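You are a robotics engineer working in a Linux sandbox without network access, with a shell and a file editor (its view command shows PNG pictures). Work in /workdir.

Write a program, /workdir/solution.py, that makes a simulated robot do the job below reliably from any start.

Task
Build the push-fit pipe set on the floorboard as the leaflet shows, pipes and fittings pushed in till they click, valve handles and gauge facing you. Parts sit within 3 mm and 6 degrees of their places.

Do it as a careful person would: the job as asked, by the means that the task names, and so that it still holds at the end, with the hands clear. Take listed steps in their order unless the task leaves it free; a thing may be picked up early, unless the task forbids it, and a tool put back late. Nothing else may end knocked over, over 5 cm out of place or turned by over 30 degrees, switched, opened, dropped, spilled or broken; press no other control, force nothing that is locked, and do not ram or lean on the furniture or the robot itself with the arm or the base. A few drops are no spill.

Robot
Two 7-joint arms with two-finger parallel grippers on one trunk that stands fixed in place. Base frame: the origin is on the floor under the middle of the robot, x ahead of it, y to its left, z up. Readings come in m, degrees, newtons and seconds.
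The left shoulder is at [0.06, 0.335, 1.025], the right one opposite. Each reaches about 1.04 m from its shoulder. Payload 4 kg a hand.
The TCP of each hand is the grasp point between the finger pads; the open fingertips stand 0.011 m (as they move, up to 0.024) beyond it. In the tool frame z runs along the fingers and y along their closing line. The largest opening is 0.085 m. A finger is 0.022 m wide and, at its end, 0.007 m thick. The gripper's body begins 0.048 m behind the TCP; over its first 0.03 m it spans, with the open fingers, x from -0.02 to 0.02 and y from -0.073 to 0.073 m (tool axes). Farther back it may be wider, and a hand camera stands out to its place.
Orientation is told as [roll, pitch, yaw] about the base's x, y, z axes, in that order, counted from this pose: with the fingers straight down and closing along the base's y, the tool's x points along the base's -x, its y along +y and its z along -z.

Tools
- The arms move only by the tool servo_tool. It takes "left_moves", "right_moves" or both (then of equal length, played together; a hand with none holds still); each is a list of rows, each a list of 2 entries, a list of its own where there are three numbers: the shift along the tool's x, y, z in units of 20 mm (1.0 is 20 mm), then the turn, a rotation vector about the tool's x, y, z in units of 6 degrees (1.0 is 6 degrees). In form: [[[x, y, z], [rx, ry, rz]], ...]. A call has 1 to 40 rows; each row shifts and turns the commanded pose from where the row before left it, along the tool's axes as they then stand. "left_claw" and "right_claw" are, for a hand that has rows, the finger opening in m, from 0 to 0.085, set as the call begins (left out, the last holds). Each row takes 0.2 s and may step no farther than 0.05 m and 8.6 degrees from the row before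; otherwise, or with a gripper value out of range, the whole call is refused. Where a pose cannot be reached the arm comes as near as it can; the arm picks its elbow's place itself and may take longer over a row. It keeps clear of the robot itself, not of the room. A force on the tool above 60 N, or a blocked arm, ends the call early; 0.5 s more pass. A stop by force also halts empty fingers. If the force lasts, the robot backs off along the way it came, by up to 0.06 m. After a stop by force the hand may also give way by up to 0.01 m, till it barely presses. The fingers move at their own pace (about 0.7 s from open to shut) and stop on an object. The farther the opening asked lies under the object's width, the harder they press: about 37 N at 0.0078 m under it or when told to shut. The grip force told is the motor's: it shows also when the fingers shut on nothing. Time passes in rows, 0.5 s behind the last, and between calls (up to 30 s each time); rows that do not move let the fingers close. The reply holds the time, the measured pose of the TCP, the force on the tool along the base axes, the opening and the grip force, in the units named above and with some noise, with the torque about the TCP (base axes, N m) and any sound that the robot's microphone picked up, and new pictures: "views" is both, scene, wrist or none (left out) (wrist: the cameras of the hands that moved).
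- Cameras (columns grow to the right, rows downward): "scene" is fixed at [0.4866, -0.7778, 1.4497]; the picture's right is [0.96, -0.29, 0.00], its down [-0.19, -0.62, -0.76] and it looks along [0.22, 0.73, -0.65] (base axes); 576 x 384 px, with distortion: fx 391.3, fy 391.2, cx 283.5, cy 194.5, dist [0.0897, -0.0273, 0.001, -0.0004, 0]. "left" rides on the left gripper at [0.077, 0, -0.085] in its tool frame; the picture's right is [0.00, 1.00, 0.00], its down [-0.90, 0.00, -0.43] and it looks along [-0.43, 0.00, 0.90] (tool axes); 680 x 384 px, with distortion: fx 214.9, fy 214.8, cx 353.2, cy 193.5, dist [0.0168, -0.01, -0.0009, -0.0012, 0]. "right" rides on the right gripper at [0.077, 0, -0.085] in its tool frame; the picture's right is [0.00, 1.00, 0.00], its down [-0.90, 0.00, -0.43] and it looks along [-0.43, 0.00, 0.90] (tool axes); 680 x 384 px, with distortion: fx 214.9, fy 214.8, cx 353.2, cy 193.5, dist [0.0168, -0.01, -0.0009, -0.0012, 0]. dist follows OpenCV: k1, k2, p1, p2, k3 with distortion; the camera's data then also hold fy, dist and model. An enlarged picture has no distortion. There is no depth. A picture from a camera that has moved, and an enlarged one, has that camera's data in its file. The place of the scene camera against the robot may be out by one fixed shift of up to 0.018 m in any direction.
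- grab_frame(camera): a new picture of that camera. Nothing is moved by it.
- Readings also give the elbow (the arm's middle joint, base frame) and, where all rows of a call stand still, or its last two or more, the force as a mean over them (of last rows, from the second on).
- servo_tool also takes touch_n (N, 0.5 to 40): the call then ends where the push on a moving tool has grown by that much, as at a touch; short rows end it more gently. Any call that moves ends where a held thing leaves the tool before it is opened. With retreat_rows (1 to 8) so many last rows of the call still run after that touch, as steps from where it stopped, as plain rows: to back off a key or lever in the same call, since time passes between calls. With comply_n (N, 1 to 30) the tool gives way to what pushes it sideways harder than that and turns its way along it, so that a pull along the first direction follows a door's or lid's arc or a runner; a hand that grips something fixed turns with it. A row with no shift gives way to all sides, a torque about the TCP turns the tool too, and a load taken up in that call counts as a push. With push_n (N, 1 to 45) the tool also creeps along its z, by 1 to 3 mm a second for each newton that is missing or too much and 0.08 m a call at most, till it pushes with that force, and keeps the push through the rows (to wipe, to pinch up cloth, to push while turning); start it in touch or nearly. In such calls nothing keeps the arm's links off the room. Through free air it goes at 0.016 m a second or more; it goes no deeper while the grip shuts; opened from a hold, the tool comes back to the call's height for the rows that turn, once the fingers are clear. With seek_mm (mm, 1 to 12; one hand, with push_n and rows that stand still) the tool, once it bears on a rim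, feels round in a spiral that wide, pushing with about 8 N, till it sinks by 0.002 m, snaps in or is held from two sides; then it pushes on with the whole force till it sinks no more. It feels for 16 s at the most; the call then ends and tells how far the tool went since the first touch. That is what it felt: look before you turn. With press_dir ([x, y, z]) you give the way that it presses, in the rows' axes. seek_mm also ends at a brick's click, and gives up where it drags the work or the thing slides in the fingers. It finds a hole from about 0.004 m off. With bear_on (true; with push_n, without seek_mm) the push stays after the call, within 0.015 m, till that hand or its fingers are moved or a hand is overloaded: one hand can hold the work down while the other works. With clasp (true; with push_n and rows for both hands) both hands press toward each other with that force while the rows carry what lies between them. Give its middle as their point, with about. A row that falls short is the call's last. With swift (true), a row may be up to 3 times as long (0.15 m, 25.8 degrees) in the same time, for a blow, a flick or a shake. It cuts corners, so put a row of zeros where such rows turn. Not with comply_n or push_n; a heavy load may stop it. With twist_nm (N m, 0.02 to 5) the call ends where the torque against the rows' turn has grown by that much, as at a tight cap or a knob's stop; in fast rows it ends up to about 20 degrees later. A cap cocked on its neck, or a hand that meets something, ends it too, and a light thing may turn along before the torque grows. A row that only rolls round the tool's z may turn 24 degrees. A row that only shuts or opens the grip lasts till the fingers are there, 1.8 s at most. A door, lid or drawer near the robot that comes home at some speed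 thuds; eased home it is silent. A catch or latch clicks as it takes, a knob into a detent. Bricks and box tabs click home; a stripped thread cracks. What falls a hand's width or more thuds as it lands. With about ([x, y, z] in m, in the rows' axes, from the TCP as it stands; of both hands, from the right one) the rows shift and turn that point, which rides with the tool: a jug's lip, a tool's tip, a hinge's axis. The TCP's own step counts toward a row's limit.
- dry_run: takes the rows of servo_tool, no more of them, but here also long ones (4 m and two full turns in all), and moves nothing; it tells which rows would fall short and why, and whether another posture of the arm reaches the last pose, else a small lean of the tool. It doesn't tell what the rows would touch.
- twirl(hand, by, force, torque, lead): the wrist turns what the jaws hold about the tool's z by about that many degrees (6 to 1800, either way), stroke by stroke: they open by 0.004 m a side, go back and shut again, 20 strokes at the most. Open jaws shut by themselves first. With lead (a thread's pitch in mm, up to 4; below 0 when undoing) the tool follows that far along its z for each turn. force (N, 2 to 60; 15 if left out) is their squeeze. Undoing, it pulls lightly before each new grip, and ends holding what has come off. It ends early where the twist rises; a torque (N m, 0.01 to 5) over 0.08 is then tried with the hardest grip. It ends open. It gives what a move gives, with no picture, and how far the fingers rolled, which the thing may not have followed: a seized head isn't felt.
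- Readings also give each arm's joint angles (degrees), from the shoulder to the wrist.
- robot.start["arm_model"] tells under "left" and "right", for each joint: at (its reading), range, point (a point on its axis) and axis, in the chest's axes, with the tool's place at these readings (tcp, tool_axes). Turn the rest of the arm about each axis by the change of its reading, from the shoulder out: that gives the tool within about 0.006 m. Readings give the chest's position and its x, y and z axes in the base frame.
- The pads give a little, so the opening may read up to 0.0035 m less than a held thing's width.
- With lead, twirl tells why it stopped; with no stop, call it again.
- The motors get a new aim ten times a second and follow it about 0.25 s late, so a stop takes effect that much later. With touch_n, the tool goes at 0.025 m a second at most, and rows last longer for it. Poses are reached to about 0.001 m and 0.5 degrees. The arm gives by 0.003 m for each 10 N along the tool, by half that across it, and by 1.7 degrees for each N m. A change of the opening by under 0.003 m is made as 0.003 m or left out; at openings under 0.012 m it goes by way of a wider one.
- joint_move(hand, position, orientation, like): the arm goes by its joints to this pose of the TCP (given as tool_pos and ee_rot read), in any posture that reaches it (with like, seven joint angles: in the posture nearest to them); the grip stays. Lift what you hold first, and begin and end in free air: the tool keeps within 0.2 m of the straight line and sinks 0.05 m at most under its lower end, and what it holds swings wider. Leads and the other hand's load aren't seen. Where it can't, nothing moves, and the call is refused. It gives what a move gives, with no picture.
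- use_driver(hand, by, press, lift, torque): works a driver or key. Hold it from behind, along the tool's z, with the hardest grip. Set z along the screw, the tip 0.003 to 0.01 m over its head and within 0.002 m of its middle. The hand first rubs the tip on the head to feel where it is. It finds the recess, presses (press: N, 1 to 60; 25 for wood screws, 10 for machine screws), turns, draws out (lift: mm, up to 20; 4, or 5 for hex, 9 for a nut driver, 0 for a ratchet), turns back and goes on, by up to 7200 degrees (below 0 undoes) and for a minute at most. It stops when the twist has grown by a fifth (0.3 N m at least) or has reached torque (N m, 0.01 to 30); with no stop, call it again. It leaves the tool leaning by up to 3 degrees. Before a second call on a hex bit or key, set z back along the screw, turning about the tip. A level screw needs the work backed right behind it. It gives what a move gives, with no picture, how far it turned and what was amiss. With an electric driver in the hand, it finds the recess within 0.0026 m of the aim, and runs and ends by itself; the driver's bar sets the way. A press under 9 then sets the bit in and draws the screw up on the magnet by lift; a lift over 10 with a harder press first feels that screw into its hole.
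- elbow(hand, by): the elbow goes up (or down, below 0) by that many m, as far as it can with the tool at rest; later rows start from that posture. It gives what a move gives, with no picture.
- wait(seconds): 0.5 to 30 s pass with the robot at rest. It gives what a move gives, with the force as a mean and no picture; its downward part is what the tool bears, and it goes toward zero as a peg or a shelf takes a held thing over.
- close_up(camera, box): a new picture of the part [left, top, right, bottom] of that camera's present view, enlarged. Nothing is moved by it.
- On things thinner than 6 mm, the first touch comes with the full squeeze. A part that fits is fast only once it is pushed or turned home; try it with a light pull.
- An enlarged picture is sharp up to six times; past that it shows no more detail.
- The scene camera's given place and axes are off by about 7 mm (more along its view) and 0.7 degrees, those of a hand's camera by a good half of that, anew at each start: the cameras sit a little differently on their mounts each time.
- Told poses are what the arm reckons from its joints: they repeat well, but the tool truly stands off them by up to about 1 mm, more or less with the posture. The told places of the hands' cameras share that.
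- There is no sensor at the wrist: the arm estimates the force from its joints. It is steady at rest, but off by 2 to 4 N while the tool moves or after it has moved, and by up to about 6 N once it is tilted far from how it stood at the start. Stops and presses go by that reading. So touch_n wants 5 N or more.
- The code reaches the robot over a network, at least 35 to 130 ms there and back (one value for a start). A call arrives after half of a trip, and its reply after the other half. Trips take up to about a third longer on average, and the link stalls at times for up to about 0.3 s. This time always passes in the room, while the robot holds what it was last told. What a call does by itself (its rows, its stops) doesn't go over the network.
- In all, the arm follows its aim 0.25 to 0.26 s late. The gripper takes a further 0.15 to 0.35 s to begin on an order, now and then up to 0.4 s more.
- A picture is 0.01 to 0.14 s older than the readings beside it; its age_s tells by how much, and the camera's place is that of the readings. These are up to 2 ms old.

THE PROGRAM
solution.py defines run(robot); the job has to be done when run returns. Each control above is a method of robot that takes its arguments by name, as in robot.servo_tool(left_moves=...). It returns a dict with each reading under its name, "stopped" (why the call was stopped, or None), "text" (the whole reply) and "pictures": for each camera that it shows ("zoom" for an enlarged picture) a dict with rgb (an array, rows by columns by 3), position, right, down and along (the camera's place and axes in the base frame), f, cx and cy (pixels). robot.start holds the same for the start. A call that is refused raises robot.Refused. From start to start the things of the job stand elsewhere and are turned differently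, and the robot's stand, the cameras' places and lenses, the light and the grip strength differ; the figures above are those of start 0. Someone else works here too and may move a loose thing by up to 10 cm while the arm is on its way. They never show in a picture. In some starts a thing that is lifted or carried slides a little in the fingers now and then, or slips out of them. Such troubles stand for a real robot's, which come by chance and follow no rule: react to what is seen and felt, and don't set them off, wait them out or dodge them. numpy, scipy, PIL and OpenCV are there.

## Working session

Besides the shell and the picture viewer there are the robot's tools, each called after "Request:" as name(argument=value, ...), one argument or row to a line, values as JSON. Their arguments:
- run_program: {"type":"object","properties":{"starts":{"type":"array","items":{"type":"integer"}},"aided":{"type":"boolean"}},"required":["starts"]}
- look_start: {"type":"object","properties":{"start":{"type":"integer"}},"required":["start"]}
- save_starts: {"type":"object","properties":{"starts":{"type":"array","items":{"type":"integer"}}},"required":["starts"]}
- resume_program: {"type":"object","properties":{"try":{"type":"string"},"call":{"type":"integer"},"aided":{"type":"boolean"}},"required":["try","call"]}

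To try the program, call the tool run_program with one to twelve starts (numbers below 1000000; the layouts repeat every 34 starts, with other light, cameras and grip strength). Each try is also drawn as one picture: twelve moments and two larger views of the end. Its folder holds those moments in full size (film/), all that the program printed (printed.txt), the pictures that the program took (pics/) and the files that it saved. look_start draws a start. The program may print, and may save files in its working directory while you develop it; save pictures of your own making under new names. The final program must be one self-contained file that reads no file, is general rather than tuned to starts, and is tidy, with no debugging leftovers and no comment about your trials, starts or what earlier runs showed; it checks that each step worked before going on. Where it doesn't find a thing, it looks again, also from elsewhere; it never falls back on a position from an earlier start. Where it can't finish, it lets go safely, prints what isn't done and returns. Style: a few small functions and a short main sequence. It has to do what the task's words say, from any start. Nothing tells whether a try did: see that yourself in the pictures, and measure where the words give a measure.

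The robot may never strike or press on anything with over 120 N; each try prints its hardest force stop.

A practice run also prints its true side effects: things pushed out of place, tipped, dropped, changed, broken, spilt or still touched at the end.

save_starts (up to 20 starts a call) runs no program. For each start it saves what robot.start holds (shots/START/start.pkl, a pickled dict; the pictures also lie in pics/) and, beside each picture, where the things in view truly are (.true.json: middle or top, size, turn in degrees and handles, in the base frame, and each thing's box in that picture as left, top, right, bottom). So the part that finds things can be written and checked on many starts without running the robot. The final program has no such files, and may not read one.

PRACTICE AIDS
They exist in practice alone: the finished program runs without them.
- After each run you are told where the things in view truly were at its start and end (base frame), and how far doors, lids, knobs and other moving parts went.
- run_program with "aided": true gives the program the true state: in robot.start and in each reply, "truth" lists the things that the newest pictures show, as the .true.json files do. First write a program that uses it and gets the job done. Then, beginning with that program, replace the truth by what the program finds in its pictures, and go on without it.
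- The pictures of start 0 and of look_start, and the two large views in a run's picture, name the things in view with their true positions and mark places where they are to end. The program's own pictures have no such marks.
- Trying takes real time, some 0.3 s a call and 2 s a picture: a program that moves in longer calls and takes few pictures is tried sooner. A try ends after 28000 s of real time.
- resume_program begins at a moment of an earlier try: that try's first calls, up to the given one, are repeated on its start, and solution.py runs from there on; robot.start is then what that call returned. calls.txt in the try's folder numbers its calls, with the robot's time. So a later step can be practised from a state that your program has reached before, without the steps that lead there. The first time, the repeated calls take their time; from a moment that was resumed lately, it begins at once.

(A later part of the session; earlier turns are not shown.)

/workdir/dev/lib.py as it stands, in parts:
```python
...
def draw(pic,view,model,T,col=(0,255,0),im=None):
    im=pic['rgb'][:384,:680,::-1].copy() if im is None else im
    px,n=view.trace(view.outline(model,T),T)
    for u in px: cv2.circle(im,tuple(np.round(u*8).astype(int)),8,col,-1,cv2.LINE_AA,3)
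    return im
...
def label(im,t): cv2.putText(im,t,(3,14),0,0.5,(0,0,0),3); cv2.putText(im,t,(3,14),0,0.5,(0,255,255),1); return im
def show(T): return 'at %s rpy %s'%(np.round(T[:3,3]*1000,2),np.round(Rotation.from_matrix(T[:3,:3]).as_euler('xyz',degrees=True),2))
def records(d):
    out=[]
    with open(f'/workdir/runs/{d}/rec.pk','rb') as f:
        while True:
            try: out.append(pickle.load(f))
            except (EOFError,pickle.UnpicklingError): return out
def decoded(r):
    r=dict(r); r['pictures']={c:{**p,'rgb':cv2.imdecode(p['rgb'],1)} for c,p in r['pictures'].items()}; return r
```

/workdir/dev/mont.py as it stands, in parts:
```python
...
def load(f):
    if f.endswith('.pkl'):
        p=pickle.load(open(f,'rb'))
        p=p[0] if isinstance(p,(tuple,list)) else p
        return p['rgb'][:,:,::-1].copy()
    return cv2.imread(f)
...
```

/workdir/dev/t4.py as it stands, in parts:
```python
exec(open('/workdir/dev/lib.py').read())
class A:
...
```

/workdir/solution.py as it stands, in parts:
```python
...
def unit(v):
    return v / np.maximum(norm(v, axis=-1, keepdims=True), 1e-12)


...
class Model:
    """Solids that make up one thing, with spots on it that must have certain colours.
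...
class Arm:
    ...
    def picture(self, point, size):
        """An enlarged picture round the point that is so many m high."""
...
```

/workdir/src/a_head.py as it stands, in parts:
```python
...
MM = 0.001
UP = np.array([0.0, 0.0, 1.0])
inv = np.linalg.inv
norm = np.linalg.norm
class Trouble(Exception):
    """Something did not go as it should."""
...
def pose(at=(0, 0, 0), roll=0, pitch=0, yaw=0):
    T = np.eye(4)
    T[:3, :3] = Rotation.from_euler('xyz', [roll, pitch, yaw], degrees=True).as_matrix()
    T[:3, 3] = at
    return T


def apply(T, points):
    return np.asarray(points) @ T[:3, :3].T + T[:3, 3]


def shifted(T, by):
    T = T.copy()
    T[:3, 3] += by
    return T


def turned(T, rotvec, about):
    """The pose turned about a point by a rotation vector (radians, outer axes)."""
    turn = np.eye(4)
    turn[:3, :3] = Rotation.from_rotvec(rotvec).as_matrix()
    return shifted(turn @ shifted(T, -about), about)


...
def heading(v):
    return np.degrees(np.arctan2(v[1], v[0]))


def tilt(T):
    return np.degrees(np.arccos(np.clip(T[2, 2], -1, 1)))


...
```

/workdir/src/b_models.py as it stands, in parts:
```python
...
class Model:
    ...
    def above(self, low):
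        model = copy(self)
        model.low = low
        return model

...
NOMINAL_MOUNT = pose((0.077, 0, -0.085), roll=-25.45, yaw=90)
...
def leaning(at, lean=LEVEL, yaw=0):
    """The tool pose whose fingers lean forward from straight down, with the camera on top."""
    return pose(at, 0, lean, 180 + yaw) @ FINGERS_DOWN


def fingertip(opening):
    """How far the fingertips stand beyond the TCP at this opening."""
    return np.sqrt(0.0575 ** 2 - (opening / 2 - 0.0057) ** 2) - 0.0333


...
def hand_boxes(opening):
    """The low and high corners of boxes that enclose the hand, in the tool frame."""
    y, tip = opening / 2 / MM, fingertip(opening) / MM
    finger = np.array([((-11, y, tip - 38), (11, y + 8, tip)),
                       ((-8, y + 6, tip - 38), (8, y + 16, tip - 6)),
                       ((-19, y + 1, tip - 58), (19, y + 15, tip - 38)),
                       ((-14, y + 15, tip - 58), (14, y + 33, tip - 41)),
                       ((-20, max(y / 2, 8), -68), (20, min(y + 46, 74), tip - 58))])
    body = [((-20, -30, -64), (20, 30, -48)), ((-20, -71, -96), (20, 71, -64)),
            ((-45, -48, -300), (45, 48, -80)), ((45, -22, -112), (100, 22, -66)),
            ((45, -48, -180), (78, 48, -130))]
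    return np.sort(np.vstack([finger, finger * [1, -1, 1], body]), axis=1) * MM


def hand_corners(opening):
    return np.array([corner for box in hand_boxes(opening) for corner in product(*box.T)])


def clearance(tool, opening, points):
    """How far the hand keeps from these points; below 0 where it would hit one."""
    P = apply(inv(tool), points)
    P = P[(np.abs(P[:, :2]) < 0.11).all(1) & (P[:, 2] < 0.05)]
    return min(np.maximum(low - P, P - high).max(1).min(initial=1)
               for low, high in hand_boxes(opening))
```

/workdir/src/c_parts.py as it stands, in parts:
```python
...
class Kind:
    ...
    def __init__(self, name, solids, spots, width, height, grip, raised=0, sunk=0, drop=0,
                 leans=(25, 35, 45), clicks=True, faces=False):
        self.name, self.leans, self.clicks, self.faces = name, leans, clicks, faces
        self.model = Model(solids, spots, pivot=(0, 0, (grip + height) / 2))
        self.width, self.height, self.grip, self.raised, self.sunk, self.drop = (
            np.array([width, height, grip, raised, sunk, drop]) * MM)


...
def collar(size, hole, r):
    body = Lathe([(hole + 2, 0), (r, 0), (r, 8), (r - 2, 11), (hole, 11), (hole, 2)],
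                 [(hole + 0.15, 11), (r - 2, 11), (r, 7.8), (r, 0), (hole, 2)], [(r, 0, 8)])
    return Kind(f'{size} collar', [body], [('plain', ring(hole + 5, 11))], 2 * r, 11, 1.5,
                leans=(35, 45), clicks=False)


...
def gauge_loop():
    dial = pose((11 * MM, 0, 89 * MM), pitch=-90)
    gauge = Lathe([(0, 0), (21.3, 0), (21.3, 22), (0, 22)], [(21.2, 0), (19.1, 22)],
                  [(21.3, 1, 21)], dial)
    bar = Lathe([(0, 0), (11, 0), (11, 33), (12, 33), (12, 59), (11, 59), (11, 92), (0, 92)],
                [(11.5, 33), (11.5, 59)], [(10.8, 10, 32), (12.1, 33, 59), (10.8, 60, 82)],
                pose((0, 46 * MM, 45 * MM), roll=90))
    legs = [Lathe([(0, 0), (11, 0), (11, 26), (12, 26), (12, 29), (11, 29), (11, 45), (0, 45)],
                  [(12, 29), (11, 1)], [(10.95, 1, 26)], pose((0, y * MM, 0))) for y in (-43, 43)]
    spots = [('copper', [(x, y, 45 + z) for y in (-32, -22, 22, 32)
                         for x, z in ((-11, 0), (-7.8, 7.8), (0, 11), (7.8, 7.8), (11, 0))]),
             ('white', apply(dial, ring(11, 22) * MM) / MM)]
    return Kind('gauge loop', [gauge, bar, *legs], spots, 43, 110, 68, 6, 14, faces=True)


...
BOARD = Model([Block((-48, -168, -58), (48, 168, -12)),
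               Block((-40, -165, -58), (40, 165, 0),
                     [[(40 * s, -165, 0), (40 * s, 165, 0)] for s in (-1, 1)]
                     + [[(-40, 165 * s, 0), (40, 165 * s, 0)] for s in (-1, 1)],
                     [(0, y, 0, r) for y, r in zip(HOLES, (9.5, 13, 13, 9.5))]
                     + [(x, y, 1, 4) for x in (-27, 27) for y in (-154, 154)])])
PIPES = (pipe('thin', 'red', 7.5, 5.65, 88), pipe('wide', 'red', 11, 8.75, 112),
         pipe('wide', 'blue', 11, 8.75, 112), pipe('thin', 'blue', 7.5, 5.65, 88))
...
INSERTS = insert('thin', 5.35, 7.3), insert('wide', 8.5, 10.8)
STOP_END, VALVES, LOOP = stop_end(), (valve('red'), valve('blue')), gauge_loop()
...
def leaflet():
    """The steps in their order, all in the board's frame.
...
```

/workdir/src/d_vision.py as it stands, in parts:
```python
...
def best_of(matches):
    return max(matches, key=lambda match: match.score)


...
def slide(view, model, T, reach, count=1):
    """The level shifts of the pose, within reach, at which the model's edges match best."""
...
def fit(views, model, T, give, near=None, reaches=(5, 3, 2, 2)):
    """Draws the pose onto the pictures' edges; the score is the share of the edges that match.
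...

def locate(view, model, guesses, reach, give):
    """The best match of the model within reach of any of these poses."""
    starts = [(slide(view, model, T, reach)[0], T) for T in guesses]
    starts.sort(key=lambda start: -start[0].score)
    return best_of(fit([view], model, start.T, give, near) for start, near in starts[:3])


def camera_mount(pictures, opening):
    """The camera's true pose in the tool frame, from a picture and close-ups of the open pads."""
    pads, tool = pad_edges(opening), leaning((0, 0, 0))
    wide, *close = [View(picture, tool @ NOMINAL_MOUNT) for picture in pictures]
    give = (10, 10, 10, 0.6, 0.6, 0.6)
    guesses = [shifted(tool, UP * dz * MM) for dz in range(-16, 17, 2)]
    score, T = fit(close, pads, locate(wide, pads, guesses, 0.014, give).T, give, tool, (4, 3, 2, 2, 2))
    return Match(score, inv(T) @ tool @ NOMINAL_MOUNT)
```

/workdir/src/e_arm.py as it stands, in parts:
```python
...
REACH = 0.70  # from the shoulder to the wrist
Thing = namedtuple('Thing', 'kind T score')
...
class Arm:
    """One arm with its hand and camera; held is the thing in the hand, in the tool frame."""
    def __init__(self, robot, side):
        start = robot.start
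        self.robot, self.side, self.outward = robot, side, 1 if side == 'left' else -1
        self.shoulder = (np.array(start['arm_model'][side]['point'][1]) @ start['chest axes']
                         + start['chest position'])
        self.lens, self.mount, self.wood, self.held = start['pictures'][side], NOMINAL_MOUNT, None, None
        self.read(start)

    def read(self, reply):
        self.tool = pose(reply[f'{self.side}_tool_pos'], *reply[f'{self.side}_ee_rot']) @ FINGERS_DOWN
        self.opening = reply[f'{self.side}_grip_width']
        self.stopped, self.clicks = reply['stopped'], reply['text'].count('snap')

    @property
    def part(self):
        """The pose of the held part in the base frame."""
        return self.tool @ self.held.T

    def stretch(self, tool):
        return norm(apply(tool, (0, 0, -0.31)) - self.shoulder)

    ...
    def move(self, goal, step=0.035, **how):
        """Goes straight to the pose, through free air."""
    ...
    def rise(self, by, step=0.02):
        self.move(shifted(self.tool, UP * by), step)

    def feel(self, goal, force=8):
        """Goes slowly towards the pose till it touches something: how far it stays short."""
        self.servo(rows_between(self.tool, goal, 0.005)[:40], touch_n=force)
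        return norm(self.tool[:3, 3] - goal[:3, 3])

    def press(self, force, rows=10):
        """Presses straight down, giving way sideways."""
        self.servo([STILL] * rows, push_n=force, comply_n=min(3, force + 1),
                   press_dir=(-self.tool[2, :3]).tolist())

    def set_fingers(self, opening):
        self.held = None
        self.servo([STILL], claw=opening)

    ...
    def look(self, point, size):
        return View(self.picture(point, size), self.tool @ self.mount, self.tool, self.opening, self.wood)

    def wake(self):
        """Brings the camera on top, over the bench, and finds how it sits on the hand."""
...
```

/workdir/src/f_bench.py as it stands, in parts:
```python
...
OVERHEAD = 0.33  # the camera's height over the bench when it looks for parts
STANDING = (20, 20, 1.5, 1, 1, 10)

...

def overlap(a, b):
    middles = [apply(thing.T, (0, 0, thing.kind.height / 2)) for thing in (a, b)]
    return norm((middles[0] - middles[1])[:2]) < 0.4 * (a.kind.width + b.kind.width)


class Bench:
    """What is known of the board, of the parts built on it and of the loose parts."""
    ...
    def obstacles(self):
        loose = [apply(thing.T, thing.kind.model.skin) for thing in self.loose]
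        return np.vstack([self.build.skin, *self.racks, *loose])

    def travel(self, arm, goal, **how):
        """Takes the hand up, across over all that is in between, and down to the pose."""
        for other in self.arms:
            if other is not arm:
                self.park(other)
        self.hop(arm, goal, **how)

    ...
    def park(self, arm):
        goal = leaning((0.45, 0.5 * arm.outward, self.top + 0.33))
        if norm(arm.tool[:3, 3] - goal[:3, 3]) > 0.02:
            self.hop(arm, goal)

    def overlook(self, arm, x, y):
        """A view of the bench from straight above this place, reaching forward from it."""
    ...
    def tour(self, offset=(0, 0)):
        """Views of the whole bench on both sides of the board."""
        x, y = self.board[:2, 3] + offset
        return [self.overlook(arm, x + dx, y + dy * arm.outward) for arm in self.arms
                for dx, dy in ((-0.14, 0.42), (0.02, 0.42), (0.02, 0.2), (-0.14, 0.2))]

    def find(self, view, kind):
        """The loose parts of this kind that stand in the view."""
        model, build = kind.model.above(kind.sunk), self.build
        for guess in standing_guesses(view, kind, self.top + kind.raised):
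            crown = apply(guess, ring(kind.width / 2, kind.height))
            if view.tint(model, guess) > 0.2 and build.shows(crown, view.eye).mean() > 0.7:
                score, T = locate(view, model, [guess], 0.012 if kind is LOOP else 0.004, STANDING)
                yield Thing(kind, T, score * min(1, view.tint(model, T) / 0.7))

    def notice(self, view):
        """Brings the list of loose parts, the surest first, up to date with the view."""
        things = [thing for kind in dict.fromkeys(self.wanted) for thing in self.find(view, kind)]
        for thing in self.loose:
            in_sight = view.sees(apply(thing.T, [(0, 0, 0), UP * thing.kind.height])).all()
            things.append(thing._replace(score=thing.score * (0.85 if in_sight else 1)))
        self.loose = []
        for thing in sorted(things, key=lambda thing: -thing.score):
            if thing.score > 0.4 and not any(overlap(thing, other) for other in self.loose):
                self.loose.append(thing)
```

```bash
cd /workdir && python3 - <<'E'
s=open('src/b_models.py').read()
s=s.replace("""            ((-45, -48, -300), (45, 48, -80)), ((45, -22, -112), (100, 22, -66)),
            ((45, -48, -180), (78, 48, -130))]""","""            ((-39, -42, -150), (39, 42, -80)), ((-50, -50, -300), (50, 50, -150)),
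            ((39, -22, -112), (100, 22, -66)), ((39, -48, -180), (78, 48, -130))]""")
open('src/b_models.py','w').write(s)
s=open('src/c_parts.py').read()
s=s.replace("leans=(25, 35, 45), clicks=True, faces=False):","leans=(25, 35, 45, 15), clicks=1, faces=False):").replace("clicks=False","clicks=0").replace("43, 110, 68, 6, 14, faces=True)","43, 110, 68, 6, 14,\n                clicks=2, faces=True)")
open('src/c_parts.py','w').write(s)
s=open('src/d_vision.py').read()
s=s.replace('''def locate(view, model, guesses, reach, give):
    """The best match of the model within reach of any of these poses."""
    starts = [(slide(view, model, T, reach)[0], T) for T in guesses]
    starts.sort(key=lambda start: -start[0].score)
    return best_of(fit([view], model, start.T, give, near) for start, near in starts[:3])
''','''def locate(view, model, guesses, reach, give):
    """The best match of the model within reach of any of these poses; the first is the likeliest."""
    starts = [slide(view, model, T, reach)[0] for T in guesses]
    starts[1:] = sorted(starts[1:], key=lambda start: -start.score)[:3]
    return best_of(fit([view], model, start.T, give, guesses[0]) for start in starts)
''').replace("guesses = [shifted(tool, UP * dz * MM) for dz in range(-16, 17, 2)]","guesses = [shifted(tool, UP * dz * MM) for dz in sorted(range(-16, 17, 2), key=abs)]")
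open('src/d_vision.py','w').write(s)
s=open('src/e_arm.py').read()
s=s.replace("""        self.stopped, self.clicks = reply['stopped'], reply['text'].count('snap')
""","""        self.stopped = reply['stopped']
        self.clicks += reply['text'].count('snap')
""").replace("""        self.lens, self.mount, self.wood, self.held = start['pictures'][side], NOMINAL_MOUNT, None, None
""","""        self.lens, self.mount, self.wood = start['pictures'][side], NOMINAL_MOUNT, None
        self.held, self.clicks = None, 0
""")
open('src/e_arm.py','w').write(s)
s=open('src/f_bench.py').read()
s+='''
    def check(self, point):
        """Looks over the bench round this point."""
        arm = min(self.arms, key=lambda arm: norm(arm.shoulder - point))
        self.notice(self.overlook(arm, min(point[0] - 0.06, self.board[0, 3] + 0.06), point[1]))

    def surest(self, kind):
        return next((thing for thing in self.loose if thing.kind is kind), None)

    def seek(self, kind):
        """A loose part of this kind, just seen."""
        for offset in ((0, 0), (0.04, 0.07), (-0.04, -0.07)):
            for _ in range(3):
                known = self.surest(kind)
                if known:
                    self.check(known.T[:3, 3])
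                    thing = self.surest(kind)
                    if thing and any(thing is fresh for fresh in self.fresh):
                        return thing
            for view in self.tour(offset):
                self.notice(view)
        raise Trouble(f'no {kind.name} is to be seen')

    def forget(self, thing):
        self.loose = [other for other in self.loose if other is not thing]
'''
s=s.replace("""        things = [thing for kind in dict.fromkeys(self.wanted) for thing in self.find(view, kind)]
        for thing in self.loose:
""","""        self.fresh = [thing for kind in dict.fromkeys(self.wanted) for thing in self.find(view, kind)]
        things = list(self.fresh)
        for thing in self.loose:
""")
open('src/f_bench.py','w').write(s)
E
cat > src/g_work.py <<'E'


# ---------------------------------------------------------------- taking a part

LEEWAY = 0.016  # how much wider than a part the fingers open
SPINS = (0, -15, 15, -30, 30, -45, 45, -60, 60)

Plan = namedtuple('Plan', 'cost arm T grasp')


def grasp_of(kind, lean, yaw):
    """The tool's pose in the part's frame."""
    tool = leaning((0, 0, 0), lean)
    lowest = apply(tool, (-0.011, 0, fingertip(kind.width)))
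    return pose(yaw=yaw) @ shifted(tool, ((lean - 40) / 5 * MM, 0, kind.grip) - lowest)


def awkwardness(arm, tool, kind, points):
    """Grows where the open hand, coming down to this pose, is cramped, stretched or twisted."""
    opening = kind.width + LEEWAY
    points = points[points[:, 2] > apply(tool, hand_corners(opening))[:, 2].min()]
    room = min(clearance(shifted(tool, UP * up), opening, points) for up in (0, 0.01, 0.02, 0.04))
    return (max(0, 7 - room / MM) + max(0, arm.stretch(tool) - REACH) / (3 * MM)
            + abs(heading(np.cross(tool[:3, 1], -UP))) / 30)


def seats(bench, arm, step, grasp):
    """The poses that the part may have in its seat, the easiest for this grasp first."""
    points = bench.build.skin
    options = [bench.board @ step.seat @ pose(yaw=spin) for spin in SPINS[:1 if step.kind.faces else 7]]
    costs = [awkwardness(arm, shifted(T, UP * step.kind.drop) @ grasp, step.kind, points) for T in options]
    return [(costs[i], options[i]) for i in np.argsort(costs)]


def plan(bench, step, thing):
    """The arm and the grasp with which the thing is best taken and fitted."""
    kind, points, plans = thing.kind, bench.obstacles(), []
    for arm, (rank, lean) in product(bench.arms, enumerate(kind.leans)):
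        for yaw in (0, -30, 30) if kind in VALVES else (0,):
            grasp = grasp_of(kind, lean, yaw)
            fitting = 0.5 * rank + seats(bench, arm, step, grasp)[0][0]
            for spin in SPINS[:1 if kind.faces else None]:
                T = thing.T @ pose(yaw=spin)
                far = norm((arm.shoulder - T[:3, 3])[1]) * 5
                plans.append(Plan(fitting + far + awkwardness(arm, T @ grasp, kind, points), arm, T, grasp))
    return min(plans, key=lambda option: option.cost)


def fetch(bench, step):
    """Finds the step's part and picks it up: the arm that holds it."""
    kind = step.kind
    thing = bench.seek(kind)
    _, arm, T, grasp = plan(bench, step, thing)
    over = UP * (kind.height - kind.grip + 0.015)
    bench.travel(arm, shifted(T @ grasp, over), claw=kind.width + LEEWAY)
    bench.forget(thing)
    view = arm.look(apply(T, kind.model.pivot), 0.12 if kind is LOOP else 0.075)
    score, T = locate(view, kind.model.above(kind.sunk), [T], 0.005, STANDING)
    if score < 0.5:
        raise Trouble(f'the {kind.name} is not where it was')
    arm.move(shifted(T @ grasp, over))
    if arm.feel(T @ grasp) > 0.004:
        raise Trouble(f'the hand met something on its way to the {kind.name}')
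    arm.set_fingers(0)
    if abs(arm.opening - kind.width) > 0.004:
        arm.set_fingers(kind.width + LEEWAY)
        raise Trouble(f'the fingers missed the {kind.name}')
    in_hand = inv(arm.tool) @ T
    arm.held = Thing(kind, shifted(in_hand, apply(in_hand, kind.model.pivot) * (0, -1, 0)), score)
    arm.rise(kind.sunk + 0.01, step=0.007)
    return arm


# ---------------------------------------------------------------- fitting a part

def inspect(arm):
    """Measures how the part sits in the fingers; it may have slid."""
    kind, T = arm.held.kind, arm.part
    pivot = apply(T, kind.model.pivot)
    view = arm.look(pivot, 0.1 if kind is LOOP else 0.025 + kind.width)
    guesses = [shifted(turned(T, arm.tool[:3, 1] * np.radians(tip), pivot), -UP * down * MM)
               for tip in (0, -7, 7, -14, 14) for down in (0, 4, 8, 12)]
    score, T = locate(view, kind.model, guesses, 0.005, (3, 0.3, 2, 0.5, 2, 5))
    if score < 0.35:
        raise Trouble(f'the {kind.name} is not seen clearly in the fingers')
    arm.held = Thing(kind, inv(arm.tool) @ T, score)


def aim(bench, arm, step, seat):
    """The seat's pose, set right by a look at the mouth that the part is to enter."""
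    mouth = apply(bench.board, (0, step.seat[1, 3], step.mouth))
    view = arm.look(mouth, 0.1 if step.kind is LOOP or step.host is BOARD else 0.06)
    score, T = locate(view, step.host, [bench.board], 0.004, (3, 3, 0.3, 0.01, 0.01, 0.05))
    if score < 0.4:
        raise Trouble(f'the place for the {step.kind.name} is not seen clearly')
    return T @ inv(bench.board) @ seat


def push_home(arm):
    """Presses the part down, harder each time, till it has clicked."""
    kind = arm.held.kind
    for force in (27, 35, 43):
        if arm.clicks < kind.clicks:
            arm.press(force)
    arm.press(1, rows=5)
    if not arm.clicks:
        raise Trouble(f'the {kind.name} did not click')


def place(bench, arm, step, attempt):
    """Brings the held part into its seat and lets go of it."""
    kind, depth = step.kind, step.mouth - step.seat[2, 3]

    def tool(height, back=0):
        return seat @ pose((-back, 0, height)) @ inv(arm.held.T)

    options = seats(bench, arm, step, inv(arm.held.T))[:3]
    seat = options[attempt % len(options)][1]
    bench.travel(arm, tool(depth + 0.02, back=0.045))
    inspect(arm)
    seat = aim(bench, arm, step, seat)
    arm.move(tool(depth + 0.015))
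    arm.move(tool(depth + 0.004), step=0.006)
    arm.clicks = 0
    short = arm.feel(tool(kind.drop - (0.003 if kind.clicks else 0)))
    if short > depth - kind.drop - 0.006:
        raise Trouble(f'the {kind.name} did not go in')
    if kind.clicks:
        push_home(arm)
    elif short > 0.003:
        arm.press(8)
        arm.press(1, rows=5)
    arm.set_fingers(kind.width + LEEWAY - 0.003)
    arm.rise(kind.height - kind.grip + 0.015)
    verify(arm, kind, seat, step.mouth if kind in PIPES else -1)


def verify(arm, kind, seat, low):
    view = arm.look(apply(seat, kind.model.pivot), 0.12 if kind is LOOP else 0.075)
    hidden = {**dict.fromkeys(PIPES, 0.034), **dict.fromkeys(INSERTS, 0.026), LOOP: 0.022}.get(kind, 0)
    score, T = locate(view, kind.model.above(hidden), [seat], 0.004, (3, 3, 3, 1, 1, 5))


def build(bench, step):
    """Does one step of the leaflet, and tries again where something goes wrong."""
    for attempt in range(6):
        arm = next((arm for arm in bench.arms if arm.held), None)
        try:
            arm = arm or fetch(bench, step)
            place(bench, arm, step, attempt)
            bench.done.append(step)
            return
        except Trouble as trouble:
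            print(trouble)
    raise Trouble(f'the {step.kind.name} could not be fitted')


def run(robot):
    arms, steps = [Arm(robot, side) for side in ('left', 'right')], leaflet()
    for arm in arms:
        arm.wake()
    bench = Bench(arms, steps)
    try:
        for step in steps:
            build(bench, step)
    except Trouble as trouble:
        print(trouble)
    for arm in arms:
        bench.park(arm)
E
cat > dev/hook.py <<'E'


# ================================================================ development hook
import pickle as _pk, time as _tm, sys as _sys, builtins as _bi
np.set_printoptions(precision=3, suppress=True, linewidth=170)
class _Rec:
    def __init__(s, robot):
        s._r, s.start, s.Refused, s.n, s.last = robot, robot.start, robot.Refused, 0, robot.start
        s.f = open('rec.pk', 'wb'); s.put('start', {}, robot.start)
    def put(s, name, k, r):
        r = dict(r)
        r['pictures'] = {c: {**p, 'rgb': cv2.imencode('.png', p['rgb'])[1]} for c, p in r.get('pictures', {}).items()}
        _pk.dump((name, k, r), s.f); s.f.flush()
    def __getattr__(s, name):
        def call(**k):
            r = getattr(s._r, name)(**k); s.n += 1; s.put(name, k, r); s.last = r
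            return r
        return call
_LOG = None
def _log(*a):
    _bi.print('%4d' % ROBOT.n, *a, file=_LOG, flush=True)
def print(*a):
    _bi.print('[%d]' % ROBOT.n, *a); _log('***', *a)
def _d(A, B, pivot=(0, 0, 0)):
    D = inv(A) @ B
    return 'd%s r%s' % (np.round((apply(D, pivot) - pivot) * 1000, 1), np.round(np.degrees(Rotation.from_matrix(D[:3, :3]).as_rotvec()), 1))
_FITS = []
def _wrap():
    g = globals(); loc = g['locate']
    def locate(view, model, guesses, *a, **k):
        m = loc(view, model, guesses, *a, **k); who = _sys._getframe(1).f_code.co_name
        if who not in ('find', 'camera_mount', 'match'):
            _log('   %-8s %.2f' % (who, m.score), _d(guesses[0], m.T))
            if _FITS is not None and 'KEEP' in g: _FITS.append((ROBOT.n, who, ROBOT.last, view, model, guesses[0], m))
        return m
    g['locate'] = locate
    def wrap(owner, name, text):
        f = owner[name] if isinstance(owner, dict) else getattr(owner, name)
        def w(*a, **k):
            r = f(*a, **k); _log(text(r, *a, **k)); return r
        owner.__setitem__(name, w) if isinstance(owner, dict) else setattr(owner, name, w)
    F = lambda arm: 'F%s' % np.array(ROBOT.last[arm.side + '_ft_force'])
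    Z = lambda arm: 'foot%s' % np.round(arm.part[:3, 3] * 1000, 1) if arm.held else ''
    wrap(Arm, 'feel', lambda r, arm, goal, **k: '   feel short %.1f %s %s %s' % (r * 1000, 'touch' if arm.stopped else '', F(arm), Z(arm)))
    wrap(Arm, 'press', lambda r, arm, force, **k: '   press %d clicks %d %s %s %s' % (force, arm.clicks, F(arm), Z(arm), arm.stopped or ''))
    wrap(Arm, 'set_fingers', lambda r, arm, o: '   fingers %.1f' % (arm.opening * 1000))
    wrap(g, 'camera_mount', lambda r, *a: 'mount %.2f %s' % (r.score, _d(NOMINAL_MOUNT, r.T)))
    wrap(g, 'plan', lambda r, bench, step, thing: '%s at %s score %.2f tilt %.0f: %s cost %.1f lean %.0f yaw %.0f' % (
        thing.kind.name, np.round(thing.T[:3, 3] * 1000), thing.score, tilt(thing.T), r.arm.side, r.cost, 180 - tilt(r.grasp), heading(np.cross((r.T @ r.grasp)[:3, 1], -UP))))
_wrap()
_run = run
def run(robot):
    global ROBOT, _LOG
    _LOG = open('log.txt', 'w')
    ROBOT = _Rec(robot); t0 = _tm.process_time()
    try: _run(ROBOT)
    finally: print('cpu %.0f s' % (_tm.process_time() - t0))
E
cat > dev/replay.py <<'E'
"""replay(d): runs the present program on the replies recorded in runs/d"""
exec(open('/workdir/dev/lib.py').read())
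exec(compile(open('/workdir/dev/hook.py').read(),'hook','exec'))
class End(BaseException): pass
class Fake:
    Refused=ValueError
    def __init__(s,d,until=1e9): s.recs=records(d); s.start=s.last=decoded(s.recs[0][2]); s.n=0; s.until=until
    def __getattr__(s,name):
        def call(**k):
            if s.n+1>=min(len(s.recs),s.until+1) or s.recs[s.n+1][0]!=name: raise End(f'{s.n+1} {name}')
            s.n+=1; s.last=decoded(s.recs[s.n][2]); return s.last
        return call
def replay(d,until=1e9,log=sys.stdout,main=None):
    global ROBOT,_LOG,KEEP
    ROBOT=Fake(d,until); _LOG=log; KEEP=1; _FITS.clear()
    try: return (main or _run)(ROBOT)
    except End as e: _bi.print('replay ends at',e)
def overlay(f):
    n,who,rep,view,model,T0,m=f; pic=rep['pictures']['zoom']
    return label(draw(pic,view,model,m.T),'%d %s %.2f %s'%(n,who,m.score,_d(T0,m.T)))
def truth_of(start):
    return json.load(open(f'/workdir/shots/{start%34}/pics/000_scene.true.json'))['things']
E
cat > dev/t5.py <<'E'
exec(open('/workdir/dev/replay.py').read())
def main(robot):
    arms = [Arm(robot, side) for side in ('left', 'right')]
    for arm in arms: arm.wake()
    return Bench(arms, leaflet())
b=replay(sys.argv[1],main=main)
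for t in b.loose: _bi.print(t.kind.name,'%.2f'%t.score,show(t.T))
for s in b.steps:
    t0=time.time(); plan(b,s,b.surest(s.kind)); b.forget(b.surest(s.kind)); b.done.append(s)
_bi.print(time.time()-t0)
E
python3 dev/t5.py 018_start4
```

```text
   5 mount 0.98 d[ 0.3 -0.4 -2.6] r[-0.1 -0.2  0.5]
  10 mount 0.98 d[-3.6  2.1  7.5] r[ 0.1 -0.3  0.1]
thin insert 0.99 at [642.04 197.17 747.98] rpy [-0.03  0.04  0.  ]
wide insert 0.94 at [698.49 197.34 747.99] rpy [ 0.05 -0.12 -0.  ]
wide insert 0.93 at [697.84 267.15 748.24] rpy [-0.02 -0.05 -0.  ]
thin insert 0.92 at [641.87 267.3  748.08] rpy [ 0.06 -0.02 -0.  ]
blue valve 0.91 at [ 744.74 -253.53  740.14] rpy [-0.05 -0.15 10.85]
wide red pipe 0.89 at [835.08 314.92 745.27] rpy [-0.21  0.06  9.23]
wide blue pipe 0.88 at [836.48 225.21 745.26] rpy [-0.   -0.58  0.59]
gauge loop 0.85 at [ 825.89 -329.78  745.31] rpy [ 0.45 -0.32 -0.33]
red valve 0.83 at [ 706.58 -315.91  740.06] rpy [-0.01 -0.31 13.39]
stop end 0.81 at [ 703.48 -447.4   740.13] rpy [-0.13  0.09 -0.  ]
stop end 0.80 at [ 551.09 -436.04  740.22] rpy [0.04 0.03 0.  ]
wide collar 0.79 at [ 631.47 -194.99  739.25] rpy [ 0.04  0.03 -0.  ]
thin collar 0.79 at [ 626.09 -372.85  739.86] rpy [ 0.23  0.09 -0.  ]
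thin collar 0.77 at [704.   324.94 739.99] rpy [ 0.03 -0.1  -0.  ]
wide collar 0.75 at [616.94 331.28 739.89] rpy [-0.1  -0.05  0.  ]
thin blue pipe 0.70 at [775.2  315.88 745.49] rpy [ 0.45 -0.19 -0.19]
thin red pipe 0.69 at [775.71 225.43 745.62] rpy [ 0.38 -0.47 -0.14]
wide collar 0.59 at [ 739.42 -336.37  739.22] rpy [0.27 0.38 0.  ]
  33 thin red pipe at [776. 225. 746.] score 0.69 tilt 1: left cost 0.6 lean 25 yaw -0
  33 wide red pipe at [835. 315. 745.] score 0.89 tilt 0: left cost 0.3 lean 25 yaw -6
  33 wide blue pipe at [836. 225. 745.] score 0.88 tilt 1: left cost 0.6 lean 25 yaw 1
  33 thin blue pipe at [775. 316. 745.] score 0.70 tilt 0: left cost 0.6 lean 35 yaw -0
  33 thin collar at [ 626. -373.  740.] score 0.79 tilt 0: right cost 0.7 lean 35 yaw -0
  33 wide collar at [ 631. -195.  739.] score 0.79 tilt 0: right cost 2.6 lean 45 yaw -0
  33 wide collar at [617. 331. 740.] score 0.75 tilt 0: left cost 2.9 lean 45 yaw -30
  33 thin collar at [704. 325. 740.] score 0.77 tilt 0: left cost 7.3 lean 45 yaw -60
  33 thin insert at [642. 197. 748.] score 0.99 tilt 0: left cost 0.7 lean 25 yaw 0
  33 wide insert at [698. 197. 748.] score 0.94 tilt 0: left cost 0.7 lean 25 yaw 0
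  33 wide insert at [698. 267. 748.] score 0.93 tilt 0: left cost 0.3 lean 25 yaw -0
  33 thin insert at [642. 267. 748.] score 0.92 tilt 0: left cost 0.8 lean 35 yaw 0
  33 stop end at [ 703. -447.  740.] score 0.81 tilt 0: right cost 0.6 lean 25 yaw -0
  33 stop end at [ 551. -436.  740.] score 0.80 tilt 0: right cost 0.5 lean 25 yaw 0
  33 red valve at [ 707. -316.  740.] score 0.83 tilt 0: right cost 0.5 lean 25 yaw 13
  33 blue valve at [ 745. -254.  740.] score 0.91 tilt 0: right cost 0.8 lean 25 yaw 11
  33 gauge loop at [ 826. -330.  745.] score 0.85 tilt 1: right cost 0.0 lean 25 yaw -0
0.022963762283325195
```

```bash
cd /workdir && python3 - <<'E'
s=open('src/c_parts.py').read()
s=s.replace("""        self.model = Model(solids, spots, pivot""","""        self.spin = 8 if faces else 0.05  # how far a fit may turn it about its axis
        self.model = Model(solids, spots, pivot""")
open('src/c_parts.py','w').write(s)
s=open('src/f_bench.py').read()
s=s.replace("STANDING = (20, 20, 1.5, 1, 1, 10)","STANDING = (20, 20, 1.5, 1, 1)").replace("0.004, STANDING)","0.004, (*STANDING, kind.spin))")
s=s.replace('''def overlap(a, b):
    middles = [apply(thing.T, (0, 0, thing.kind.height / 2)) for thing in (a, b)]
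    return norm((middles[0] - middles[1])[:2]) < 0.4 * (a.kind.width + b.kind.width)
''','''def rivals(a, b, eye):
    """Whether two things would fill the same room, or the same spot in the picture."""
    middles = [apply(thing.T, UP * thing.kind.height / 2) for thing in (a, b)]
    tops = [apply(thing.T, UP * thing.kind.height) - eye for thing in (a, b)]
    return (norm((middles[0] - middles[1])[:2]) < 0.4 * (a.kind.width + b.kind.width)
            or norm(unit(tops[0]) - unit(tops[1])) < 0.02)
''').replace("overlap(thing, other)","rivals(thing, other, view.eye)")
open('src/f_bench.py','w').write(s)
s=open('src/g_work.py').read()
s=s.replace("0.005, STANDING)","0.005, (*STANDING, kind.spin))").replace("(3, 0.3, 2, 0.5, 2, 5)","(3, 0.3, 2, 0.5, 2, kind.spin)").replace("(3, 3, 3, 1, 1, 5)","(3, 3, 3, 1, 1, kind.spin)")
s=s.replace("SPINS = (0, -15, 15, -30, 30, -45, 45, -60, 60)","SPINS = sorted(range(-90, 91, 15), key=abs)")
open('src/g_work.py','w').write(s)
E
python3 dev/t5.py 018_start4 | tail -20 | cut -c1-100 | grep -i collar; cat src/*.py dev/hook.py > solution.py
```

```text
wide collar 0.79 at [ 631.47 -194.99  739.25] rpy [0.04 0.03 0.  ]
thin collar 0.79 at [ 626.09 -372.85  739.86] rpy [0.23 0.09 0.  ]
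wide collar 0.75 at [616.94 331.28 739.89] rpy [-0.1  -0.05  0.  ]
  33 thin collar at [ 626. -373.  740.] score 0.79 tilt 0: right cost 0.7 lean 35 yaw -0
  33 wide collar at [ 631. -195.  739.] score 0.79 tilt 0: right cost 2.6 lean 45 yaw -0
  33 wide collar at [617. 331. 740.] score 0.75 tilt 0: left cost 2.9 lean 45 yaw -30
Traceback (most recent call last):
  File "/workdir/dev/t5.py", line 9, in <module>
    t0=time.time(); plan(b,s,b.surest(s.kind)); b.forget(b.surest(s.kind)); b.done.append(s)
                    ~~~~^^^^^^^^^^^^^^^^^^^^^^
  File "hook", line 40, in w
  File "/workdir/src/g_work.py", line 37, in plan
    kind, points, plans = thing.kind, bench.obstacles(), []
                          ^^^^^^^^^^
AttributeError: 'NoneType' object has no attribute 'kind'
```

Request:
run_program(
  starts=[4],
  aided=true,
)

```text
start 4: the program crashed; ended at 296 s after 177 calls; force stops 0; side effects: none; picture: runs/019_start4/film.png
truly, at the start (base frame, m): thin pipe collar middle [0.704, 0.325, 0.745], turned -110.0 degrees; thin pipe insert middle [0.642, 0.267, 0.762], turned -90.0 degrees; wide pipe collar middle [0.631, -0.196, 0.745], turned -72.0 degrees; wide pipe insert middle [0.698, 0.197, 0.762], turned -90.0 degrees; wide pipe collar middle [0.617, 0.331, 0.745], turned -102.0 degrees; wide pipe insert middle [0.698, 0.267, 0.762], turned -90.0 degrees; thin pipe collar middle [0.626, -0.373, 0.745], turned -84.0 degrees; thin pipe insert middle [0.642, 0.197, 0.762], turned -90.0 degrees; thin red pipe middle [0.775, 0.225, 0.79], turned -90.0 degrees; push-fit stop end middle [0.551, -0.437, 0.755], turned -97.0 degrees; wide red pipe middle [0.835, 0.315, 0.802], turned -90.0 degrees; red service valve middle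 [0.699, -0.318, 0.776], turned -77.0 degrees; wide blue pipe middle [0.835, 0.225, 0.802], turned -90.0 degrees; blue service valve middle [0.737, -0.255, 0.776], turned -79.0 degrees; thin blue pipe middle [0.775, 0.315, 0.79], turned -90.0 degrees; push-fit stop end middle [0.703, -0.448, 0.755], turned -109.0 degrees
truly, at the end (base frame, m): thin pipe collar middle [0.704, 0.325, 0.745], turned -110.0 degrees; thin pipe insert middle [0.642, 0.267, 0.762], turned -90.0 degrees; wide pipe collar middle [0.631, -0.196, 0.745], turned -72.0 degrees; wide pipe insert middle [0.698, 0.197, 0.762], turned -90.0 degrees; wide pipe collar middle [0.617, 0.331, 0.745], turned -102.0 degrees; wide pipe insert middle [0.698, 0.267, 0.762], turned -90.0 degrees; thin pipe collar middle [0.705, 0.088, 0.803], turned -110.0 degrees; thin pipe insert middle [0.642, 0.197, 0.762], turned -90.0 degrees; thin red pipe middle [0.705, 0.088, 0.808], turned -90.0 degrees; push-fit stop end middle [0.551, -0.437, 0.755], turned -97.0 degrees; wide red pipe middle [0.705, 0.013, 0.82], turned -90.0 degrees; red service valve middle [0.699, -0.318, 0.776], turned -77.0 degrees; wide blue pipe middle [0.705, -0.073, 0.82], turned -90.0 degrees; blue service valve middle [0.737, -0.255, 0.776], turned -79.0 degrees; thin blue pipe middle [0.705, -0.148, 0.808], turned -90.0 degrees; push-fit stop end middle [0.703, -0.448, 0.755], turned -109.0 degrees
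[130] the thin collar is not where it was
[171] the right arm does not reach [0.7  0.09 1.07]
[172] the right arm does not reach [0.7  0.09 1.07]
[173] the right arm does not reach [0.7  0.09 1.07]
[174] the right arm does not reach [0.7  0.09 1.07]
[175] the right arm does not reach [0.7  0.09 1.07]
[176] the right arm does not reach [0.7  0.09 1.07]
[176] the wide collar could not be fitted
[177] cpu 44 s
Traceback (most recent call last):
  File "solution.py", line 1067, in run
    try: _run(ROBOT)
         ~~~~^^^^^^^
  File "solution.py", line 1011, in run
    bench.park(arm)
    ~~~~~~~~~~^^^^^
  File "solution.py", line 781, in park
    self.hop(arm, goal)
    ~~~~~~~~^^^^^^^^^^^
  File "solution.py", line 773, in hop
    arm.rise(height - start[2])
    ~~~~~~~~^^^^^^^^^^^^^^^^^^^
  File "solution.py", line 624, in rise
    self.move(shifted(self.tool, UP * by), step)
    ~~~~~~~~~^^^^^^^^^^^^^^^^^^^^^^^^^^^^^^^^^^^
  File "solution.py", line 621, in move
    raise Trouble(f'the {self.side} arm does not reach {np.round(goal[:3, 3], 2)}')
<run_path>.Trouble: the right arm does not reach [0.69 0.08 1.07]
```

```bash
cd /workdir; cat runs/019_start4/log.txt; python3 - <<'E'
exec(open('/workdir/dev/lib.py').read())
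R=records('019_start4')
for i in (167,168,169,170,171):
    n,k,r=R[i]; print(i,n,r.get('right_tool_pos'),r.get('right_ee_rot'),r.get('right_joint angles'),[l for l in r['text'].split('\n') if 'reach' in l])
E
```

```text
   5 mount 0.98 d[ 0.3 -0.4 -2.6] r[-0.1 -0.2  0.5]
  10 mount 0.99 d[-3.6  2.1  7.5] r[ 0.1 -0.3  0.1]
  37 thin red pipe at [776. 225. 746.] score 0.63 tilt 1: left cost 0.6 lean 25 yaw -0
  40    fetch    0.85 d[-0.7 -0.  -0.2] r[-0.1  0.2  0. ]
  42    feel short 0.6  F[0.9 1.  3.3] 
  43    fingers 14.8
  48    inspect  0.67 d[-0.3 -0.3  0.6] r[-0.3  0.4  0. ]
  49    aim      0.95 d[-0.  -0.1 -0.5] r[-0.   0.   0.1]
  52    feel short 4.7  F[-1.3 -0.1  8.2] foot[705.2  88.  765.4]
  53    press 27 clicks 1 F[-1.1  1.7 26.7] foot[706.1  87.8 764. ] 
  54    press 1 clicks 1 F[ 3.7 -0.2  2.6] foot[705.9  87.9 764. ] 
  55    fingers 27.5
  57    verify   0.85 d[-0.1 -0.4  0. ] r[-0.1 -0.1 -0. ]
  60 wide red pipe at [837. 315. 745.] score 0.83 tilt 1: left cost 0.1 lean 25 yaw -0
  62    fetch    0.82 d[-1.7 -0.3  0.4] r[-0.1  0.5  0. ]
  64    feel short 1.1  F[ 1.5 -0.7  1.8] 
  65    fingers 22.0
  70    inspect  0.74 d[-0.3  0.7  0.1] r[ 0.5  0.1 -0. ]
  71    aim      0.91 d[-0.2 -0.3 -0.6] r[-0.   0.   0.1]
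  74    feel short 4.2  F[-1.   1.   6.6] foot[705.1  12.6 764.8]
  75    press 27 clicks 1 F[-1.4  0.7 26. ] foot[706.5  13.3 763.5] 
  76    press 1 clicks 1 F[ 3.9 -1.2  0.9] foot[705.8  13.7 763.5] 
  77    fingers 34.7
  79    verify   0.86 d[-0.2 -0.2 -0. ] r[-0.2  0.   0. ]
  82 wide blue pipe at [836. 225. 746.] score 0.84 tilt 1: left cost 0.6 lean 25 yaw -0
  84    fetch    0.86 d[-1.2  0.  -0.1] r[0.  0.4 0. ]
  86    feel short 0.2  F[ 2.2 -0.2  1.3] 
  87    fingers 22.0
  92    inspect  0.75 d[-0.  -0.4  0.6] r[-0.3  0.1  0. ]
  93    aim      0.95 d[-0.2 -0.2 -0.4] r[-0.   0.   0.1]
  96    feel short 4.2  F[2.2 1.1 6.2] foot[704.6 -72.8 764.9]
  97    press 27 clicks 1 F[-0.1  3.4 26.1] foot[706.1 -73.8 763.7] 
  98    press 1 clicks 1 F[ 4.7 -1.1  2.5] foot[706.1 -73.9 763.7] 
  99    fingers 34.7
 101    verify   0.86 d[-0.4 -0.1 -0.3] r[-0.1 -0.  -0. ]
 104 thin blue pipe at [776. 314. 746.] score 0.70 tilt 1: left cost 0.6 lean 35 yaw -0
 106    fetch    0.91 d[-1.1  0.7 -0.7] r[0.2 0.3 0. ]
 108    feel short 1.0  F[0.9 0.4 1.5] 
 109    fingers 14.8
 114    inspect  0.81 d[-0.2 -0.2  1. ] r[-0.1  0.2 -0. ]
 115    aim      0.92 d[-0.1 -0.1 -0.7] r[0. 0. 0.]
 118    feel short 4.6  F[-0.7  2.3  6.9] foot[ 705.5 -148.5  765.1]
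 119    press 27 clicks 1 F[-1.   3.1 25.4] foot[ 705.7 -148.2  763.9] 
 120    press 1 clicks 1 F[ 2.5 -1.1  3.6] foot[ 705.2 -147.9  763.9] 
 121    fingers 28.1
 123    verify   0.95 d[0.8 0.1 0. ] r[-0.1 -0.5  0. ]
 127 thin collar at [ 626. -373.  740.] score 0.73 tilt 0: right cost 0.7 lean 35 yaw -0
 130    fetch    0.03 d[-2.4 -1.9 -0. ] r[-0.  0. -0.]
 130 *** the thin collar is not where it was
 152 thin collar at [ 654. -290.  740.] score 0.68 tilt 0: right cost 1.2 lean 35 yaw -15
 155    fetch    0.82 d[-0.6 -0.1  0.1] r[ 0.2 -0.2 -0. ]
 157    feel short 0.7  F[-1.2 -1.7  2.8] 
 158    fingers 40.3
 163    inspect  0.84 d[0.  0.1 0. ] r[-0.1  0.1  0. ]
 164    aim      0.89 d[-0.4 -0.1 -0. ] r[-0.  0.  0.]
 167    feel short 0.6  F[-1.   0.4  1.5] foot[705.2  88.3 798.2]
 168    fingers 54.4
 170    verify   0.72 d[ 0.3  0.3 -0.3] r[ 0.  -0.1  0. ]
 171 *** the right arm does not reach [0.7  0.09 1.07]
 172 *** the right arm does not reach [0.7  0.09 1.07]
 173 *** the right arm does not reach [0.7  0.09 1.07]
 174 *** the right arm does not reach [0.7  0.09 1.07]
 175 *** the right arm does not reach [0.7  0.09 1.07]
 176 *** the right arm does not reach [0.7  0.09 1.07]
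 176 *** the wide collar could not be fitted
 177 *** cpu 44 s
167 servo_tool [0.701, 0.0905, 0.8248] [-0.2, 34.6, 150.0] [57.2, 75.1, 49.0, 33.8, -14.7, 67.6, -70.9] []
168 servo_tool [0.701, 0.0905, 0.8247] [-0.2, 34.6, 150.0] [57.2, 75.1, 49.0, 33.8, -14.7, 67.6, -70.9] []
169 servo_tool [0.7015, 0.09, 0.8493] [-0.2, 34.6, 150.0] [56.7, 73.5, 49.0, 32.5, -14.2, 69.9, -70.1] []
170 close_up None None None []
171 servo_tool [0.7003, 0.0901, 0.9876] [-0.4, 34.7, 150.0] [47.0, 71.6, 51.2, 1.7, -17.2, 96.0, -68.5] ['right hand out of reach, approached as far as the arm can: row 8 (row 8: joint 4 at its end (1 is at the shoulder); short by 0.01 m and 0.0 degrees)']
```

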